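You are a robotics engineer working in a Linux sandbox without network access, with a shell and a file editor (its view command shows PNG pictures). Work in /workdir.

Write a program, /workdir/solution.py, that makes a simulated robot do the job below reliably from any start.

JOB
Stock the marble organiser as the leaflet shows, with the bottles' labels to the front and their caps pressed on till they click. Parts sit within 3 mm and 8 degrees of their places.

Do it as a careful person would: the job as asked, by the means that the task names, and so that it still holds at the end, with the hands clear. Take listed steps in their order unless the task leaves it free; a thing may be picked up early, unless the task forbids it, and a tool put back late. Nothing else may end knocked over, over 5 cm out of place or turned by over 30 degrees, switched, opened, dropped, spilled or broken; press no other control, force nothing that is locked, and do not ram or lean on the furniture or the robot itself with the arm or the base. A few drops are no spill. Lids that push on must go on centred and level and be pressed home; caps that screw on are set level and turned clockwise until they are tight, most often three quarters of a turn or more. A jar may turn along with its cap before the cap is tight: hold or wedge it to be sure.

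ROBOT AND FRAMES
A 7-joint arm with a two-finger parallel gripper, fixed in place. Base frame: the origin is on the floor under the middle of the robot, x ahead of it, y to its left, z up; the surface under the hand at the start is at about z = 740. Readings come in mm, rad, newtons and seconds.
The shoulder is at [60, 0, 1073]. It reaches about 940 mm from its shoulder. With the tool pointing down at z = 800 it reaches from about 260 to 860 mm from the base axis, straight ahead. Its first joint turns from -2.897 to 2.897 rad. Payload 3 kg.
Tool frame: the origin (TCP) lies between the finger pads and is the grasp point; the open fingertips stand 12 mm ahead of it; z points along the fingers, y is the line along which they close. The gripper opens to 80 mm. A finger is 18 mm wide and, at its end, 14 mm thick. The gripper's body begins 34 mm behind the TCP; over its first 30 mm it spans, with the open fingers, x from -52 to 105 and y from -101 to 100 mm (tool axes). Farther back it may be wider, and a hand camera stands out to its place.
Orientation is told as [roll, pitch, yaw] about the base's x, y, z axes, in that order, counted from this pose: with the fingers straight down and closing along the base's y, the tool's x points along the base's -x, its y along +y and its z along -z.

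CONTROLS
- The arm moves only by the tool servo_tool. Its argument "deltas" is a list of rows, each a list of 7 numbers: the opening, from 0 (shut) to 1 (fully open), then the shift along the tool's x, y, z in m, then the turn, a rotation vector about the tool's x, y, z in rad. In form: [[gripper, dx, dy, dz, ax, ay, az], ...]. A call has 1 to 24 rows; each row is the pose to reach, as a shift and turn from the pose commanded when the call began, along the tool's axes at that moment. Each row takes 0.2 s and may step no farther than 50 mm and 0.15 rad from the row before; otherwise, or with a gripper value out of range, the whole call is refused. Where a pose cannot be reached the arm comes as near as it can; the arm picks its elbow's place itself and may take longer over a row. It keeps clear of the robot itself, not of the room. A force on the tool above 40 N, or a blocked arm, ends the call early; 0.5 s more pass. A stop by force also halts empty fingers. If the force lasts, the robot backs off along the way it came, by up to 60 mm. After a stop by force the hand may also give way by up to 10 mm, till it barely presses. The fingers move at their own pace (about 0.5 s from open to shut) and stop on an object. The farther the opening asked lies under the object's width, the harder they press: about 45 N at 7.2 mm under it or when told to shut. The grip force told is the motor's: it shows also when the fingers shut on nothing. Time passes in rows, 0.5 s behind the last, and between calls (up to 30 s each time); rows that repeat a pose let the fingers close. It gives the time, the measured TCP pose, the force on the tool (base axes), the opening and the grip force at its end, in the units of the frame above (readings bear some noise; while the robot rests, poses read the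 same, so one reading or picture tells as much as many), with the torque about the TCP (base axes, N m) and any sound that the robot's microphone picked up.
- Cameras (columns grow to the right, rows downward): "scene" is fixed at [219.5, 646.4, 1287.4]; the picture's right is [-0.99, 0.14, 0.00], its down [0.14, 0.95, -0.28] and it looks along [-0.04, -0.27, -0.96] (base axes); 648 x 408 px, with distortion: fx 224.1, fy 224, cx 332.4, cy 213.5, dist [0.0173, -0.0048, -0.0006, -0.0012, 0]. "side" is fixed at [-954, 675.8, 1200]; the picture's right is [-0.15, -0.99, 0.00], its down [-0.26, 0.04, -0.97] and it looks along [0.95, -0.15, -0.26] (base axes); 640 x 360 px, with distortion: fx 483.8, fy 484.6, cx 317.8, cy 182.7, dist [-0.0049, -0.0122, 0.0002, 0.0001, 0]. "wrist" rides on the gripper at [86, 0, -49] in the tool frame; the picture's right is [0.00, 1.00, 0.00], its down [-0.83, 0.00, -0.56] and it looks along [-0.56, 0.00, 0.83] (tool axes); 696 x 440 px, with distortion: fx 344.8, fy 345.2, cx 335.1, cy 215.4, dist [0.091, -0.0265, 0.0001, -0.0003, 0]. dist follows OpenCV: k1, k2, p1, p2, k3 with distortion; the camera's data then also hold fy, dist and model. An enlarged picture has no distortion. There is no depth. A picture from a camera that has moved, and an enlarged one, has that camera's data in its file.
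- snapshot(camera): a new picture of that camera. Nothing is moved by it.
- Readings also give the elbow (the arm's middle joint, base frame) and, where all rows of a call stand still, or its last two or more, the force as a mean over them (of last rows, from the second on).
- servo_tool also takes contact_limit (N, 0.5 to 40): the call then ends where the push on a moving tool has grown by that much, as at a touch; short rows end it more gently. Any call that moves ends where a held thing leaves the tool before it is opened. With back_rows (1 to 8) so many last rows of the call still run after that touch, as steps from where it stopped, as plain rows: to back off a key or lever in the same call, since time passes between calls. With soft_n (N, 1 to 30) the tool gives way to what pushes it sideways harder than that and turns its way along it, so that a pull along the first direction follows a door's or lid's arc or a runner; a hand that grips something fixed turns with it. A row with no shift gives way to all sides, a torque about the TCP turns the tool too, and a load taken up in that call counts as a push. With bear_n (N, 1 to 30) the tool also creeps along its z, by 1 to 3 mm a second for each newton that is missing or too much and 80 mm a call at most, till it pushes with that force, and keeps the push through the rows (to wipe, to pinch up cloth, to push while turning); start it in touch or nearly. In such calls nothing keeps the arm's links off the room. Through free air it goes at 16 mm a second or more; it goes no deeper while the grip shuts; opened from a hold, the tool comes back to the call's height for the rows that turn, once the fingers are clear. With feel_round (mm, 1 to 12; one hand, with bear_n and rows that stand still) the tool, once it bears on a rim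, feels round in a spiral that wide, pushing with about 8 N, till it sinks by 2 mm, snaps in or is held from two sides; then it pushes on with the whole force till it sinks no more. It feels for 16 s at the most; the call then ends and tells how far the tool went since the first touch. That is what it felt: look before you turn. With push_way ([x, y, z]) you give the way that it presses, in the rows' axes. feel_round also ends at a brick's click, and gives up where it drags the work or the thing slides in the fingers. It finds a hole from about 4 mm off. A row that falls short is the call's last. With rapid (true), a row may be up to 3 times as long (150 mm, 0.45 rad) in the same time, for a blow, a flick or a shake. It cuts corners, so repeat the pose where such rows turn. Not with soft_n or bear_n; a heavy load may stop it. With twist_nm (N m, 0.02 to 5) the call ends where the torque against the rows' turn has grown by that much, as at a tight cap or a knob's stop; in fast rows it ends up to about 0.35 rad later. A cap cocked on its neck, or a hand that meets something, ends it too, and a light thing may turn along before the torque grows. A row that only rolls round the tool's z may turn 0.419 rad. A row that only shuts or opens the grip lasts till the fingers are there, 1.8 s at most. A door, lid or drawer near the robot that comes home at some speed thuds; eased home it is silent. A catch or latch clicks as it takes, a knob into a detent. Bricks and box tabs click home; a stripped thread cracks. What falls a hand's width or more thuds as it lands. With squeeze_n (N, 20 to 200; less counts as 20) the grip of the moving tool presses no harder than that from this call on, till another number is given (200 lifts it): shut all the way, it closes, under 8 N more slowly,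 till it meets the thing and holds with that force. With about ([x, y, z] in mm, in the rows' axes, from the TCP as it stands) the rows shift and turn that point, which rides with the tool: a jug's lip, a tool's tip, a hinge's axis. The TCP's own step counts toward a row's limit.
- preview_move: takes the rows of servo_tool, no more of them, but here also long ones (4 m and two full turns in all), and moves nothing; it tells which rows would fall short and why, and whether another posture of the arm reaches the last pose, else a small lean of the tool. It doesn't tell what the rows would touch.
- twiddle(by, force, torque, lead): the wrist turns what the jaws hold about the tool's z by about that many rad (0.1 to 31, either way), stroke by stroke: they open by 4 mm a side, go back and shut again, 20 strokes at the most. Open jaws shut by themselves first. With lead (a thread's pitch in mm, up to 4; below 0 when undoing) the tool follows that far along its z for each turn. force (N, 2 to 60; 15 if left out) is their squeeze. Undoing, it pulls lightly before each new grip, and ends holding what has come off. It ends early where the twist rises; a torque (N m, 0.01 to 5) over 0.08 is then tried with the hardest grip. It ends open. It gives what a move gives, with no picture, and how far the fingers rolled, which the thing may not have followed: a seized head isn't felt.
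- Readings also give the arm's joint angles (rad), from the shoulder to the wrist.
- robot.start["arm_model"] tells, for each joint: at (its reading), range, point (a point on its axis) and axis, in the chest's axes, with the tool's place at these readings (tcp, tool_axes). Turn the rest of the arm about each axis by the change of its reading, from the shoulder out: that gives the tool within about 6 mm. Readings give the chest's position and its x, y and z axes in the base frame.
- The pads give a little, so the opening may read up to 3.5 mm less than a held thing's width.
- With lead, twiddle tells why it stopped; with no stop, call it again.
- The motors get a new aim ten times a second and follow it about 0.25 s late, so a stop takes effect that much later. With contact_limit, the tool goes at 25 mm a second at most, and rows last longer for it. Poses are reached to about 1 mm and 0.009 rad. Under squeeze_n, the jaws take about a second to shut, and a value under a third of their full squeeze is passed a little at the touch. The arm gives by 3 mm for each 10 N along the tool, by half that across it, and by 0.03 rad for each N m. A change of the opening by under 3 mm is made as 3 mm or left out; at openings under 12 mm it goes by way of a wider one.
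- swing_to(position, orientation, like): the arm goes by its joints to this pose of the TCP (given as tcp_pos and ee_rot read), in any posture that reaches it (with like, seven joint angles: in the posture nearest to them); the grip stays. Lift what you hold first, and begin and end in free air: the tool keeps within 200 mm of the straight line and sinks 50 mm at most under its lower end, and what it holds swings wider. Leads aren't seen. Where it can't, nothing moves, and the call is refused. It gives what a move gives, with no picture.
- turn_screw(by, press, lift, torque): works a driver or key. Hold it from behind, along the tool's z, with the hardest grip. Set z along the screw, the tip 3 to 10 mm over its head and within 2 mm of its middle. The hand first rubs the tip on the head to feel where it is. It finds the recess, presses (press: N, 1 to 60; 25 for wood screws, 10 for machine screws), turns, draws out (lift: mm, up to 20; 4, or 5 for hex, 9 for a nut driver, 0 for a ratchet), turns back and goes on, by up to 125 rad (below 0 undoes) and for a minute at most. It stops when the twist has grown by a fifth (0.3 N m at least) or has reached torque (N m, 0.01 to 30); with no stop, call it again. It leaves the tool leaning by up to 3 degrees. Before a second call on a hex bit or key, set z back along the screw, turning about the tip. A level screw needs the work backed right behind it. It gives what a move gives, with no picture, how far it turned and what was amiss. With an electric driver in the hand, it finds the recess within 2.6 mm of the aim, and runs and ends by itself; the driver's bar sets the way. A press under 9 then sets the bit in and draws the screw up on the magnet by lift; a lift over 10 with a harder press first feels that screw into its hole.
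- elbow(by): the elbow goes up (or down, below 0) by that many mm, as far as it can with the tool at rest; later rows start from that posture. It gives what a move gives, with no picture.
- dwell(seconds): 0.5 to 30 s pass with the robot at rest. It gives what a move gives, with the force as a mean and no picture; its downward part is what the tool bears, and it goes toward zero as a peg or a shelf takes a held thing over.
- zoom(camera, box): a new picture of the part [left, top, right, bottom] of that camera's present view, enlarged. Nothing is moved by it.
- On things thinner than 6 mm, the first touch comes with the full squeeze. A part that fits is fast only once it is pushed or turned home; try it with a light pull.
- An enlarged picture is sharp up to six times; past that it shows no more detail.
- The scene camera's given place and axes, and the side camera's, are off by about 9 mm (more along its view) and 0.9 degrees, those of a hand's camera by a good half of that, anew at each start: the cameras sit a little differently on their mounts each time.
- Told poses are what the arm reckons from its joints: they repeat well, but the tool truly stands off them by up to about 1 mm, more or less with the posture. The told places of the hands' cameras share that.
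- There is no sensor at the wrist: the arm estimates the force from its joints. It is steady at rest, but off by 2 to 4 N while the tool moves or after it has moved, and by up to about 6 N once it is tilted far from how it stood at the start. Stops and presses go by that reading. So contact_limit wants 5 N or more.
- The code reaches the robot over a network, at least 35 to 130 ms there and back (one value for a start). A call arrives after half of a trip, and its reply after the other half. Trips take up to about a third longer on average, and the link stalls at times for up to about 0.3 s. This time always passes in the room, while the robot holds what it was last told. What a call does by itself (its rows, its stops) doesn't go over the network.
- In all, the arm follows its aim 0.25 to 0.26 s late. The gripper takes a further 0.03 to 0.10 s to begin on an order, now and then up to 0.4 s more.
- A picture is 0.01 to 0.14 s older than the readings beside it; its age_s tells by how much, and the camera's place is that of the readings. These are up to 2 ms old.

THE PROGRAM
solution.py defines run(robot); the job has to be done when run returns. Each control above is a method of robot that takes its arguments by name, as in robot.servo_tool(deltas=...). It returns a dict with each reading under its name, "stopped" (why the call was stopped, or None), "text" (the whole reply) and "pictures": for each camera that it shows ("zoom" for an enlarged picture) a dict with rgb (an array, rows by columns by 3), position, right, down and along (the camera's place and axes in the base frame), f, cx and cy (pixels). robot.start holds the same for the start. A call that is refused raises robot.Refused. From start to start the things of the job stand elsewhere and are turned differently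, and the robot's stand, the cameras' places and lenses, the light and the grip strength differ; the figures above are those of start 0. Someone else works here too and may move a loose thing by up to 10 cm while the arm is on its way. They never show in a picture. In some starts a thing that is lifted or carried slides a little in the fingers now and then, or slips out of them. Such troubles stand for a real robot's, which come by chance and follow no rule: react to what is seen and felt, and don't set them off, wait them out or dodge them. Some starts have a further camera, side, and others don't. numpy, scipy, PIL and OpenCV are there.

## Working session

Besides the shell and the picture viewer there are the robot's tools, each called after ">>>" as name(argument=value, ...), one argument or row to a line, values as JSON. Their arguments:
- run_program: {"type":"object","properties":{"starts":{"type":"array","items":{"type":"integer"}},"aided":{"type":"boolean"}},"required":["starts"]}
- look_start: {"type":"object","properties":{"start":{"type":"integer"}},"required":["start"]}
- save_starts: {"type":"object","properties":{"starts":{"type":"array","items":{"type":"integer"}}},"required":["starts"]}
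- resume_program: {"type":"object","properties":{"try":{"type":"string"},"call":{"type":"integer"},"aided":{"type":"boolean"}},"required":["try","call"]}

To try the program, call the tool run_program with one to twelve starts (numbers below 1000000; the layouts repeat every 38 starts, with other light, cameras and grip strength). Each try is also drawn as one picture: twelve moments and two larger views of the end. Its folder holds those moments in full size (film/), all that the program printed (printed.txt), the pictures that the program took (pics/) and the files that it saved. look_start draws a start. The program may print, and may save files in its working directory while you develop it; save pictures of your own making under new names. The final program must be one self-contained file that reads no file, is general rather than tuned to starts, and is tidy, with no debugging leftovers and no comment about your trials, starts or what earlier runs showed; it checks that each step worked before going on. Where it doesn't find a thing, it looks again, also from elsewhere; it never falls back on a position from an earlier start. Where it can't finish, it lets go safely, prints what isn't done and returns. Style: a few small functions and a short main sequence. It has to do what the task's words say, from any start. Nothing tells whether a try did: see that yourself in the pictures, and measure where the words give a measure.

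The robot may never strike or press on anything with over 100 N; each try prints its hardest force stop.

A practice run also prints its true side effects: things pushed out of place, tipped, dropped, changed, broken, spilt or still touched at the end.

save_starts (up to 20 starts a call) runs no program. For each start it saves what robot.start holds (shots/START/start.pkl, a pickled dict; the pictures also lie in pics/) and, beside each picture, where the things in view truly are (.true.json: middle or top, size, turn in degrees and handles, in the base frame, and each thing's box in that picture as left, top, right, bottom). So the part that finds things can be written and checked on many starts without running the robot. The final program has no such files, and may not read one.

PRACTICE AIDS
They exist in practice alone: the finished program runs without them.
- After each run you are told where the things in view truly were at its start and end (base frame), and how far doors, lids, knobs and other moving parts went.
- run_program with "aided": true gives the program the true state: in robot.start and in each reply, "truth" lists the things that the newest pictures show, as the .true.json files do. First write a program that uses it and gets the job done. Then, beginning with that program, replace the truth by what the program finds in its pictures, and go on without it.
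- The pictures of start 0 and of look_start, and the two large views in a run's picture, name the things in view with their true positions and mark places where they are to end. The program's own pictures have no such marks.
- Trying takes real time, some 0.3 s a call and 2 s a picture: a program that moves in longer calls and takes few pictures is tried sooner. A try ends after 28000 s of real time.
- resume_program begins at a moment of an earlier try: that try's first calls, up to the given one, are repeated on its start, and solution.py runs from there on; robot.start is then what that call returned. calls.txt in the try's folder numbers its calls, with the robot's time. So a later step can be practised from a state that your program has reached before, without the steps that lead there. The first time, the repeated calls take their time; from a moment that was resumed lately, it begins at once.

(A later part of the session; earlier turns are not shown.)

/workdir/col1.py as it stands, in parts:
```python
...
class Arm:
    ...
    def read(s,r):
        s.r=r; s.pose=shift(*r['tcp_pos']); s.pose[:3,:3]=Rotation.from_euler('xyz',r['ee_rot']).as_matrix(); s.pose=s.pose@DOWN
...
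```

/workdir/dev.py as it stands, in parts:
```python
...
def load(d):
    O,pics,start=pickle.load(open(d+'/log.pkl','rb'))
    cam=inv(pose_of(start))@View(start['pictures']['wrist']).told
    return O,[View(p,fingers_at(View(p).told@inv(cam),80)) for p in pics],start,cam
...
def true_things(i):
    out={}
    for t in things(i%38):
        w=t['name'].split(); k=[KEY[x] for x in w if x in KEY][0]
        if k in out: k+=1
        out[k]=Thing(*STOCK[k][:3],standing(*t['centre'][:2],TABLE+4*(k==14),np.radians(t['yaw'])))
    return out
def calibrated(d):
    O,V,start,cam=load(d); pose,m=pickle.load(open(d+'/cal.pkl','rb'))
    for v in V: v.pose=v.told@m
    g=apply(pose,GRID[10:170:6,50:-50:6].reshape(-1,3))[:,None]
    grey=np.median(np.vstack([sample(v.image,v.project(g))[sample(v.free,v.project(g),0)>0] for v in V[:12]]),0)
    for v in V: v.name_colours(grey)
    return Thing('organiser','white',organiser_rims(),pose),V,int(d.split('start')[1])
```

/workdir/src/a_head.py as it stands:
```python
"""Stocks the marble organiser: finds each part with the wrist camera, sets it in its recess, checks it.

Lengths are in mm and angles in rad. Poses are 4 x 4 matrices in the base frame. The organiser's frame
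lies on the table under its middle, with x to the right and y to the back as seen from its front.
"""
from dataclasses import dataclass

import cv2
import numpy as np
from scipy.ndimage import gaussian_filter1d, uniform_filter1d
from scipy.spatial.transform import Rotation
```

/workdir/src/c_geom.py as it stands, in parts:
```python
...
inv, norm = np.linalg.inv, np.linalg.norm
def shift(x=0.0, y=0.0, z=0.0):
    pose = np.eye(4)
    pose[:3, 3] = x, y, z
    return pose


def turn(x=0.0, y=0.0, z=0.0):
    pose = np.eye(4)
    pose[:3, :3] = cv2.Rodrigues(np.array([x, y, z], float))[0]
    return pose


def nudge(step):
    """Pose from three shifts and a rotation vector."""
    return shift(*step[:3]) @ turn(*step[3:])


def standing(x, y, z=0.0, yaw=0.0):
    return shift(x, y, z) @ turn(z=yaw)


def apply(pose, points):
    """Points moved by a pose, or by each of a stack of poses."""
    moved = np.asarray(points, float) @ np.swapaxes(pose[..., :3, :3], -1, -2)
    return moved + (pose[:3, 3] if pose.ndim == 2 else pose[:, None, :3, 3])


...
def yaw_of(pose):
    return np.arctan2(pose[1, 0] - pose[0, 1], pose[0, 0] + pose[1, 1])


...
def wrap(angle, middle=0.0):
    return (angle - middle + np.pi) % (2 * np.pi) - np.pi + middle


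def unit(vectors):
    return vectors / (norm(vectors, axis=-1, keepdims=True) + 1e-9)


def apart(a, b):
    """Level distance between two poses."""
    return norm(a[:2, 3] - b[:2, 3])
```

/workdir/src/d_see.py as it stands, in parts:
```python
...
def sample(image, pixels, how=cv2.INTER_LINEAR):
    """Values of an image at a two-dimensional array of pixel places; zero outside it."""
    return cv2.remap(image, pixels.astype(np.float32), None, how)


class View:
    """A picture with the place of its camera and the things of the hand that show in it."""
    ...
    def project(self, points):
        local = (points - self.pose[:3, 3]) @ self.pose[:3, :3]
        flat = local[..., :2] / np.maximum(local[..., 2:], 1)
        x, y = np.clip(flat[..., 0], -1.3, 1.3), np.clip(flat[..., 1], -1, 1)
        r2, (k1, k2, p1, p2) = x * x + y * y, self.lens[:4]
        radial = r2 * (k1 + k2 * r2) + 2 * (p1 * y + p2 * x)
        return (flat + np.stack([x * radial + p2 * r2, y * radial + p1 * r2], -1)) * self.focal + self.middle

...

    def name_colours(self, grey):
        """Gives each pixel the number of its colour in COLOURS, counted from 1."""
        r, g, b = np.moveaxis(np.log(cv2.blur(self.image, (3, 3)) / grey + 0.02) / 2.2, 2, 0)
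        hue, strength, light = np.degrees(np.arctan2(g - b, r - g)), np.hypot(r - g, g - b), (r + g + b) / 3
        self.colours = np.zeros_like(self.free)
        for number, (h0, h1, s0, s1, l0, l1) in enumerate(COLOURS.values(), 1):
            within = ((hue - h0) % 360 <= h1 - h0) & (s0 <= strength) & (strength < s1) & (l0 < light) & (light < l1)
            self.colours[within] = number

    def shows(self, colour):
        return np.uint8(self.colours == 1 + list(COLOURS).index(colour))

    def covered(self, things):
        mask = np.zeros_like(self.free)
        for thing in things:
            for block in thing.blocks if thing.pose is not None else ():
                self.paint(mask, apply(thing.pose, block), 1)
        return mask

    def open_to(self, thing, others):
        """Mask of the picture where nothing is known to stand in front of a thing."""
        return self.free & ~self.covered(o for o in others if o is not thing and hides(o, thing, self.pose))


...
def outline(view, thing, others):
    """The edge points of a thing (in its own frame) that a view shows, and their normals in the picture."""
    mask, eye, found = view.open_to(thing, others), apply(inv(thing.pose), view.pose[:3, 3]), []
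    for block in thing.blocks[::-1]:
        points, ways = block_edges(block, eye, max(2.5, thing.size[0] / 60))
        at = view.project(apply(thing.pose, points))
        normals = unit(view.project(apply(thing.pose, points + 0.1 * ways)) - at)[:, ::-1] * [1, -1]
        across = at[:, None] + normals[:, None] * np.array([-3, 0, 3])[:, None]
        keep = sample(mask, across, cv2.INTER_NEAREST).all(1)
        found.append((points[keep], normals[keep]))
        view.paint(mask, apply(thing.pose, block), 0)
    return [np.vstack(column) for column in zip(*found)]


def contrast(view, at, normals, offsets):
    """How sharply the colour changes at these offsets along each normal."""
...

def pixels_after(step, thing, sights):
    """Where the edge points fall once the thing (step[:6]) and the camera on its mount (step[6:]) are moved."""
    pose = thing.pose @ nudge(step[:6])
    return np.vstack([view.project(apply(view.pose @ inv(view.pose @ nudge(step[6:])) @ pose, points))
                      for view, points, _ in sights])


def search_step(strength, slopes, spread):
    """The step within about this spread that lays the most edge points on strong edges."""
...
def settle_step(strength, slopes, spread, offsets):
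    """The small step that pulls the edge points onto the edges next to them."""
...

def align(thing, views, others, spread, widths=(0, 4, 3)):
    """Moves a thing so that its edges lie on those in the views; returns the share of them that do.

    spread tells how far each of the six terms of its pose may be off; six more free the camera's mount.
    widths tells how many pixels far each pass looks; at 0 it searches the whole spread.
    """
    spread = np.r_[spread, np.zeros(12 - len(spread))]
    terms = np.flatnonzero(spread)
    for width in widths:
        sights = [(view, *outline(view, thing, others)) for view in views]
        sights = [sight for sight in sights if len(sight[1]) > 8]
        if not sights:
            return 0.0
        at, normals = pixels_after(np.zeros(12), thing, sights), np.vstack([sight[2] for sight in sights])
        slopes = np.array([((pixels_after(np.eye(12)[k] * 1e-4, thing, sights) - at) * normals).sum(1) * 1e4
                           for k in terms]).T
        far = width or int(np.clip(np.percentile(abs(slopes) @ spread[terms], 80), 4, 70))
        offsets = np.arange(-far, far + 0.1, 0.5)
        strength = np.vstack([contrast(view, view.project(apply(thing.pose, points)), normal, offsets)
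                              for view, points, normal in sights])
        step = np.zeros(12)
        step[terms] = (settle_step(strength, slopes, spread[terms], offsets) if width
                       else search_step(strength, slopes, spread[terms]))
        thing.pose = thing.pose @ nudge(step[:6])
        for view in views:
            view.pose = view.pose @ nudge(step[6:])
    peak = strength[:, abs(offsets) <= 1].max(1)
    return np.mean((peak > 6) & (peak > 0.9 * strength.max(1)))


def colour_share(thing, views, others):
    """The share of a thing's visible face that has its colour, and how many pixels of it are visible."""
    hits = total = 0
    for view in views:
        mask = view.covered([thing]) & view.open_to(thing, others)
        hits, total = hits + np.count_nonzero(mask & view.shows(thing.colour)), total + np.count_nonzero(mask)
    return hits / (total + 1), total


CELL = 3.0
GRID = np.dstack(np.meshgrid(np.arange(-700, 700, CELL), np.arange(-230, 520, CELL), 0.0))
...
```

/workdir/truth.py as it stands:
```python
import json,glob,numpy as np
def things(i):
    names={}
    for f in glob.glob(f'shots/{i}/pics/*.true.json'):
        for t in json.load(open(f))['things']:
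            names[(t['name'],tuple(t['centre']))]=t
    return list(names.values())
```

```bash
cd /workdir && cat > src/b_data.py <<'EOF'


# ---------------------------------------------------------------- the things

TABLE = 740.0
SLAB, FLOOR = 16.0, 6.0

# Ranges of hue (degrees), saturation and brightness, the last two as logarithms against the table's grey.
COLOURS = {
    'green': (95, 135, 0.22, 9, -9, 9), 'yellow': (67, 90, 0.40, 9, -9, 9), 'wood': (47, 67, 0.28, 0.9, -9, 9),
    'orange': (15, 47, 0.48, 9, -9, 9), 'brown': (12, 44, 0.13, 0.48, -9, 0.1), 'pink': (-25, 8, 0.23, 9, -9, 9),
    'purple': (-90, -40, 0.14, 9, -9, 9), 'navy': (-140, -110, 0.11, 9, -9, 0), 'blue': (-168, -140, 0.25, 9, -9, 9),
    'teal': (160, 192, 0.19, 9, -9, 9), 'black': (0, 360, 0, 0.12, -9, -0.45),
    'smoke': (135, 210, 0.045, 0.19, -0.9, 0.1), 'white': (30, 90, 0.05, 0.28, -0.25, 9)}


def drum(width, low, high, top_width=None):
    """A round block: its lower and its upper ring of corners."""
    angles = np.linspace(0, 2 * np.pi, 32, endpoint=False)
    return np.array([np.c_[np.cos(angles) * w / 2, np.sin(angles) * w / 2, 0 * angles + z]
                     for w, z in ((width, low), (top_width or width, high))])


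def box(length, width, low, high, x=0.0, y=0.0):
    corners = np.array([[1, -1], [1, 1], [-1, 1], [-1, -1]]) * [length / 2, width / 2] + [x, y]
    return np.array([np.c_[corners, [z] * 4] for z in (low, high)])


@dataclass(eq=False)
class Thing:
    """Convex blocks from the bottom up, in a frame at the middle of the foot; a printed front faces -y."""
    name: str
    colour: str
    blocks: list
    grip: tuple = ()        # width between the fingers, then heights of the grasp point, the best first
    place: tuple = ()       # of the foot, in the frame of the host
    host: 'Thing' = None
    lean: float = 0.0       # towards the front as it is set in, to keep the hand off the bottles
    pose: np.ndarray = None

    @property
    def round(self):
        return self.blocks[0].shape[1] > 4

    @property
    def corners(self):
        return np.vstack([block.reshape(-1, 3) for block in self.blocks])

    @property
    def top(self):
        return apply(self.pose, self.corners)[:, 2].max()

    @property
    def closure(self):
        return self.host is not None and self.host.host is not None

    @property
    def goal(self):
        return self.host.pose @ shift(*self.place)


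def stock_list(organiser):
    """The parts in the leaflet's order."""
    def part(name, colour, blocks, grip, x, y, lean=0.0):
        return Thing(name, colour, blocks, grip, (x, y, FLOOR), organiser, lean)

    bottle = [drum(28, 0, 51), drum(28, 51, 55, 15), drum(13.5, 55, 67)]
    bottles = [part(name + ' bottle', colour, bottle, (28, 42, 48), x, 72) for name, colour, x in (
        ('shampoo', 'green', -140), ('conditioner', 'blue', -92), ('bath gel', 'yellow', -44), ('lotion', 'pink', 4))]
    caps = [Thing('cap', 'black', [drum(22, 0, 15.2)], (21, 15, 18), (0, 0, 58), host) for host in bottles]
    glasses = [part('glass', 'smoke', [drum(54, 0, 77.5)], (54, 64, 72), x, 66) for x in (62, 132)]
    flats = [part('dental kit', 'black', [box(150, 20, 0, 34)], (20, 30, 36), -76, 16, 0.12),
             part('comb', 'purple', [box(150, 14, 0, 40)], (14, 34, 41), -76, -26, 0.07),
             part('shower cap', 'brown', [box(52, 18, 0, 52)], (18, 40, 48), -122, -70),
             part('sewing kit', 'teal', [box(64, 18, 0, 44)], (18, 34, 42), -38, -70),
             part('card', 'white', [box(64, 3, 0, 56)], (3, 46, 52), 98, 4)]
    jars = [part('cotton pad jar', 'navy', [drum(50, 0, 43.3)], (50, 32, 40), 54, -56),
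            part('bath salts jar', 'orange', [drum(42, 0, 53.3)], (42, 40, 48), 130, -60)]
    lids = [Thing('bamboo lid', 'wood', [drum(50, 7, 10), drum(15, 10, 23.5)], (15, 25, 28), (0, 0, 38), jars[0]),
            Thing('cork', 'wood', [drum(41, 8, 19.7)], (41, 22, 25), (0, 0, 46), jars[1])]
    return bottles + caps + glasses + flats + jars + lids


def furnish():
    """The organiser, the leaflet, the card's stand and the parts, all still without a pose."""
    organiser = Thing('organiser', 'white', [box(344, 212, SLAB, SLAB)])
    parts = stock_list(organiser)
    for part in parts:
        if not part.closure:
            length, width = np.ptp(part.corners, axis=0)[:2] + 2.4
            rim = drum(width, SLAB, SLAB) if part.round else box(length, width, SLAB, SLAB)
            organiser.blocks.append(rim + [*part.place[:2], 0])
    leaflet = Thing('leaflet', 'white', [np.array([box(405, 170, 3, 3, y=85)[0], box(405, 4, 275, 275, y=168)[0]])])
    return organiser, leaflet, Thing('stand', 'wood', [box(85, 31, 0, 14)]), parts
EOF
python3 - <<'EOF'
s=open('src/d_see.py').read()
s=s.replace("max(2.5, thing.size[0] / 60)","max(2.5, thing.blocks[0][0, 0, 0] / 30)")
s=s[:s.index("CELL = 3.0")]+'''def label_turn(bottle, views, others):
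    """The turn about its axis that brings a bottle's -y to the middle of its label."""
    angles = np.radians(np.arange(-180, 180, 2))
    normals = np.c_[np.sin(angles), -np.cos(angles), 0 * angles]
    points = apply(bottle.pose, 14 * normals[:, None] + np.outer(np.arange(22, 42, 2), [0, 0, 1]))
    paper, weight = np.zeros((2, len(angles)))
    for view in views:
        sight, pixels = view.pose[:3, 3] - points, view.project(points)
        facing = (unit(sight) * (normals @ bottle.pose[:3, :3].T)[:, None]).sum(2) - 0.15
        worth = sample(view.open_to(bottle, others), pixels) * facing.clip(0) * (300 / norm(sight, axis=2)) ** 2
        paper += (worth * (1 - 2 * sample(np.float32(view.shows(bottle.colour)), pixels))).sum(1)
        weight += worth.sum(1)
    fit = np.clip((LABEL / 2 - abs(wrap(angles - angles[:, None]))) / 0.25, -1, 1) @ (paper / (weight + 1))
    return angles[fit.argmax()]


# ---------------------------------------------------------------- finding things

CELL = 3.0
GRID = np.dstack(np.meshgrid(np.arange(-700, 700, CELL), np.arange(-215, 520, CELL), 0.0))


def table_grey(views, frame):
    spots = apply(frame, GRID[10:170:6, 50:-50:6])
    return np.median(np.vstack([sample(v.image, v.project(spots))[sample(v.free, v.project(spots)) > 0]
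                                for v in views]), axis=0)


def organiser_guess(view, organiser):
    """The best match in a view for the slab with its dark recesses: its score and its pose."""
    step = 4.0
    plane = np.dstack(np.meshgrid(np.arange(-300, 1100, step), np.arange(-1000, 1000, step), TABLE + SLAB))
    grey = sample(np.sqrt(view.image.mean(2)) * view.free, view.project(plane))
    matches = []
    for yaw in np.radians(np.arange(-180, 180, 3)):
        window, pattern = np.zeros((2, 111, 111), np.float32)
        for image, block, value in [(window, box(368, 236, 0, 0), 1), (pattern, organiser.blocks[0], 1),
                                    *((pattern, rim, 0) for rim in organiser.blocks[1:])]:
            cv2.fillConvexPoly(image, np.int32((apply(turn(z=yaw), block[0])[:, :2] / step + 55).round()), value)
        n = window.sum()
        pattern = (pattern - pattern.sum() / n) * window
        variance = cv2.filter2D(grey ** 2, -1, window) - cv2.filter2D(grey, -1, window) ** 2 / n
        score = cv2.filter2D(grey, -1, pattern) / np.sqrt((pattern ** 2).sum() * (variance.clip(0) + n * 4e-4))
        matches.append((score.max(), standing(*plane.reshape(-1, 3)[score.argmax(), :2], TABLE, yaw)))
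    return max(matches, key=lambda match: match[0])


def colour_map(thing, heights, views, others, frame):
    """For each cell of GRID: how well the views agree that the space over it has the thing's colour."""
    votes, voters = np.zeros((2, len(heights), *GRID.shape[:2]), np.float32)
    for view in views:
        unexplained = view.free & ~view.covered(o for o in others if o is not thing and o.grip)
        marks = cv2.merge([view.shows(thing.colour) & unexplained, unexplained])
        for k, height in enumerate(heights):
            pixels = view.project(apply(frame, GRID[::4, ::4] + [1.5 * CELL, 1.5 * CELL, height]))
            pixels = cv2.resize(np.float32(pixels), None, fx=4, fy=4)[:GRID.shape[0], :GRID.shape[1]]
            seen = sample(marks, pixels, cv2.INTER_NEAREST)
            votes[k] += seen[..., 0]
            voters[k] += seen[..., 1]
    return ((votes / (voters + 0.7)) ** 2).mean(0)


def footprint_kernel(corners):
    """A kernel that rewards colour within a footprint and punishes it in a band around."""
    half = int(abs(corners).max() / CELL) + 5
    inside = np.zeros((2 * half + 1,) * 2, np.uint8)
    cv2.fillConvexPoly(inside, cv2.convexHull(np.int32((corners / CELL + half).round())), 1)
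    band = cv2.dilate(inside, np.ones((9, 9))) - cv2.dilate(inside, np.ones((3, 3)))
    return np.float32(inside / inside.sum() - 0.7 * band / band.sum())


def candidates(thing, views, others, frame):
    """Likely poses of a thing on the table, by its colour and footprint, the likeliest first."""
    body, turns = thing.blocks[0], np.radians([0] if thing.round else np.arange(0, 180, 6))
    if thing.name == 'leaflet':
        body, turns = box(405, 60, 5, 40, y=45), np.radians(np.arange(-40, 41, 4))
    heights = np.interp([0.2, 0.5, 0.8], [0, 1], [body[..., 2].min(), body[..., 2].max()])
    agreement = colour_map(thing, heights, views, others, frame)
    scores = np.array([cv2.filter2D(agreement, -1, footprint_kernel(apply(turn(z=yaw), body.reshape(-1, 3))[:, :2]))
                       for yaw in turns])
    for other in others:
        if other is not thing and other.pose is not None and other.name != 'leaflet':
            extent = abs(other.corners).max(0)[:2] + 4
            scores[:, (abs(apply(inv(other.pose) @ frame, GRID)[..., :2]) < extent).all(2)] = -1
    while scores.max() > 0.06:
        k, row, column = np.unravel_index(scores.argmax(), scores.shape)
        yield frame @ standing(*GRID[row, column], turns[k])
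        scores[:, norm(GRID - GRID[row, column], axis=2) < 25] = -1


def spot(thing, views, others, frame):
    """Sets a thing's pose to the candidate that fits the views best, or to None if none fits."""
    best, best_pose, far = 0.45, None, 25 if thing.name == 'leaflet' else 6
    for thing.pose in islice(candidates(thing, views, others, frame), 6):
        support = align(thing, views, others, [far, far, 0, 0, 0, 0 if thing.round else 0.12], (0, 0, 4, 3))
        if support > best and colour_share(thing, views, others)[0] > 0.2:
            best, best_pose = support, thing.pose
        if best > 0.7:
            break
    thing.pose = best_pose
    return best
'''
s=s.replace("def label_turn","LABEL = np.radians(130)\n\n\ndef label_turn")
s=s.replace('''def pixels_after(step, thing, sights):
    """Where the edge points fall once the thing (step[:6]) and the camera on its mount (step[6:]) are moved."""
    pose = thing.pose @ nudge(step[:6])
    return np.vstack([view.project(apply(view.pose @ inv(view.pose @ nudge(step[6:])) @ pose, points))
                      for view, points, _ in sights])
''','''def pixels(sights, pose, mount_step):
    """Where the edge points fall for this pose of their thing and this step of the camera on its mount."""
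    return np.vstack([view.project(apply(view.pose @ inv(view.pose @ nudge(mount_step)) @ pose, points))
                      for view, points, _ in sights])
''').replace("def pixels(","def edge_pixels(")
a=s.index("def align("); b=s.index("def colour_share")
s=s[:a]+'''def align(thing, views, others, spread, widths=(0, 4, 3), pivot=None):
    """Moves a thing so that its edges lie on those in the views; returns the share of them that do.

    spread tells how far it may be off along and about the axes of pivot (else its own); six more terms
    free the camera on its mount. widths tells how many pixels far each pass looks; 0 searches the spread.
    """
    spread = np.r_[spread, np.zeros(12 - len(spread))]
    terms, pivot = np.flatnonzero(spread), thing.pose if pivot is None else pivot

    def moved(step):
        return pivot @ nudge(step[:6]) @ inv(pivot) @ thing.pose

    for width in widths:
        sights = [(view, *outline(view, thing, others)) for view in views if view.takes_in(thing)]
        sights = [sight for sight in sights if len(sight[1]) > 8]
        if not sights:
            return 0.0
        at, normals = edge_pixels(sights, thing.pose, np.zeros(6)), np.vstack([sight[2] for sight in sights])
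        slopes = np.array([((edge_pixels(sights, moved(step), step[6:]) - at) * normals).sum(1) * 1e4
                           for step in np.eye(12)[terms] * 1e-4]).T
        far = width or int(np.clip(np.percentile(abs(slopes) @ spread[terms], 80), 4, 70))
        offsets = np.arange(-far, far + 0.1, 0.5)
        strength = np.vstack([contrast(view, view.project(apply(thing.pose, points)), normal, offsets)
                              for view, points, normal in sights])
        step = np.zeros(12)
        step[terms] = (settle_step(strength, slopes, spread[terms], offsets) if width
                       else search_step(strength, slopes, spread[terms]))
        thing.pose = moved(step)
        for view in views:
            view.pose = view.pose @ nudge(step[6:])
    peak = strength[:, abs(offsets) <= 1].max(1)
    return np.sum((peak > 6) & (peak > 0.9 * strength.max(1))) / (len(peak) + 10)


'''+s[b:]
s=s.replace('''    def name_colours''','''    def takes_in(self, thing):
        at = self.project(apply(thing.pose, thing.corners))
        return (at.max(0) > 0).all() and (at.min(0) < self.free.shape[::-1]).all()

    def name_colours''')
open('src/d_see.py','w').write(s)
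s=open('src/a_head.py').read().replace("import dataclass\n","import dataclass\nfrom itertools import islice, product\n"); open('src/a_head.py','w').write(s)
s=open('dev.py').read()
s=s.replace("out[k]=Thing(*STOCK[k][:3],standing(*t['centre'][:2],TABLE+4*(k==14),np.radians(t['yaw'])))","out[k]=furnish()[3][k]; out[k].pose=standing(*t['centre'][:2],TABLE+4*(k==14),np.radians(t['yaw']))")
s=s[:s.index("    g=apply(pose,GRID")]+'''    grey=table_grey(V[:12],pose)
    for v in V: v.name_colours(grey)
    org=furnish()[0]; org.pose=pose
    return org,V,int(d.split('start')[1])
'''
open('dev.py','w').write(s)
EOF
cat > t3.py <<'EOF'
exec(open('dev.py').read())
R={};ims=[];LB=[]
for d in sorted(glob.glob('runs/013_*')):
    org,V,i=calibrated(d); T=true_things(i); V=V[:12]; t0=time.time()
    _,leaf,stand,parts=furnish(); known=[org,leaf,stand]+parts
    sc,g=organiser_guess(View(load(d)[2]['pictures']['scene']),org)
    for t in [leaf]+sorted(parts+[stand],key=lambda p:-np.ptp(p.corners,axis=0)[:2].prod()):
        if t.name=='card': t.pose=stand.pose@shift(z=4); s=align(t,V,known,[4,4,0,0,0,.1])
        else: s=spot(t,V,known,org.pose)
        if t.pose is None: print('MISSING',t.name); continue
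        R.setdefault(t.name,[]).append([s,colour_share(t,V,known)[0]])
    for k in range(4):
        b=parts[k]; b.pose=b.pose@turn(z=label_turn(b,V,known)); LB.append(np.degrees(yaw_of(inv(T[k].pose)@b.pose)))
    E=np.array([min(((p.pose-t.pose)[:2,3] for p in parts if p.name==t.name and p.pose is not None),key=norm) for t in T.values()]); m=np.median(E,0)
    print(i,round(sc,2),apart(g,org.pose).round(),'offset',m,'max dev',norm(E-m,axis=1).max().round(2),list(T.values())[norm(E-m,axis=1).argmax()].name,'leaflet',(inv(org.pose)@leaf.pose)[:2,3],round(time.time()-t0))
    pickle.dump([(t.name,t.pose) for t in known],open(d+'/found.pkl','wb'))
for k,r in R.items(): r=np.array(r); print(k.ljust(20),'min',r.min(0),'mean',r.mean(0))
print(np.round(LB))
EOF
python3 t3.py
```

```text
MISSING standTraceback (most recent call last):
  File "/workdir/t3.py", line 8, in <module>
    if t.name=='card': t.pose=stand.pose@shift(z=4); s=align(t,V,known,[4,4,0,0,0,.1])
                              ~~~~~~~~~~^~~~~~~~~~~
ValueError: matmul: Input operand 0 does not have enough dimensions (has 0, gufunc core with signature (n?,k),(k,m?)->(n?,m?) requires 1)
```

```bash
cd /workdir && python3 - <<'EOF'
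s=open('src/d_see.py').read()
s=s.replace('''        if other is not thing and other.pose is not None and other.name != 'leaflet':
            extent = abs(other.corners).max(0)[:2] + 4
            scores[:, (abs(apply(inv(other.pose) @ frame, GRID)[..., :2]) < extent).all(2)] = -1
''','''        if other is not thing and other.pose is not None and (thing.name, other.name) != ('card', 'stand'):
            cells = apply(inv(other.pose) @ frame, GRID)
            scores[:, ((cells > other.corners.min(0) - 4) & (cells < other.corners.max(0) + 4))[..., :2].all(2)] = -1
''')
s=s.replace("yield frame @ standing(*GRID[row, column], turns[k])","yield frame @ standing(*GRID[row, column, :2], 4 * (thing.name == 'card'), turns[k])")
s=s.replace('''        keep = sample(mask, across, cv2.INTER_NEAREST).all(1)
''','''        keep = sample(mask, across, cv2.INTER_NEAREST).all(1)
        if 3 < thing.pose[2, 3] - TABLE < SLAB - 2:
            keep &= apply(thing.pose, points)[:, 2] > TABLE + SLAB + 1
''')
open('src/d_see.py','w').write(s)
s=open('t3.py').read()
s=s.replace("sorted(parts+[stand],key=lambda p:-np.ptp(p.corners,axis=0)[:2].prod())","sorted(parts,key=lambda p:(p.closure,p.name=='card',-np.ptp(p.corners,axis=0)[:2].prod()))")
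s=s.replace("""        if t.name=='card': t.pose=stand.pose@shift(z=4); s=align(t,V,known,[4,4,0,0,0,.1])
        else: s=spot(t,V,known,org.pose)
""","""        s=spot(t,V,known,org.pose)
        if t.name=='card' and t.pose is not None: stand.pose=t.pose@shift(z=-4)
""")
open('t3.py','w').write(s)
EOF
python3 t3.py
```

```text
0 0.81 16.0 offset [2.48 0.34] max dev 1.06 dental kit leaflet [ 41.74 265.72] 10
11 0.81 12.0 offset [-1.25  1.43] max dev 2.47 comb leaflet [ 35.86 233.78] 9
15 0.82 11.0 offset [ 1.58 -1.97] max dev 1.38 card leaflet [-19.27 219.06] 9
17 0.79 4.0 offset [1.06 0.92] max dev 1.83 comb leaflet [ 50.05 267.27] 8
22 0.82 20.0 offset [-0.81  1.42] max dev 0.91 cotton pad jar leaflet [ 20.71 268.09] 6
26 0.74 7.0 offset [-1.84  1.52] max dev 1.34 glass leaflet [-65.89 265.27] 9
35 0.74 8.0 offset [-1.63  0.39] max dev 2.15 dental kit leaflet [-14.13 230.21] 9
4 0.81 9.0 offset [-1.93  1.  ] max dev 1.07 glass leaflet [ 24.51 245.1 ] 9
leaflet              min [0.73 0.77] mean [0.77 0.82]
dental kit           min [0.72 0.72] mean [0.79 0.82]
glass                min [0.64 0.64] mean [0.73 0.76]
cotton pad jar       min [0.69 0.37] mean [0.73 0.47]
comb                 min [0.76 0.92] mean [0.85 0.94]
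bath salts jar       min [0.81 0.37] mean [0.85 0.51]
sewing kit           min [0.78 0.78] mean [0.86 0.85]
shower cap           min [0.8  0.72] mean [0.88 0.82]
shampoo bottle       min [0.82 0.77] mean [0.86 0.83]
conditioner bottle   min [0.82 0.69] mean [0.86 0.75]
bath gel bottle      min [0.89 0.51] mean [0.93 0.72]
lotion bottle        min [0.85 0.63] mean [0.91 0.69]
card                 min [0.7  0.67] mean [0.73 0.74]
bamboo lid           min [0.9  0.93] mean [0.92 0.95]
cork                 min [0.79 0.9 ] mean [0.81 0.91]
cap                  min [0.72 0.53] mean [0.85 0.69]
[ 1.  1.  2.  0. -2. -1. -3.  1. -0. -0.  1. -3.  1. -2.  3. -1. -1.  2.  4. -0.  0. -3.  3.  0. -2. -2.  2.  0.  1. -2.  8. -1.]
```

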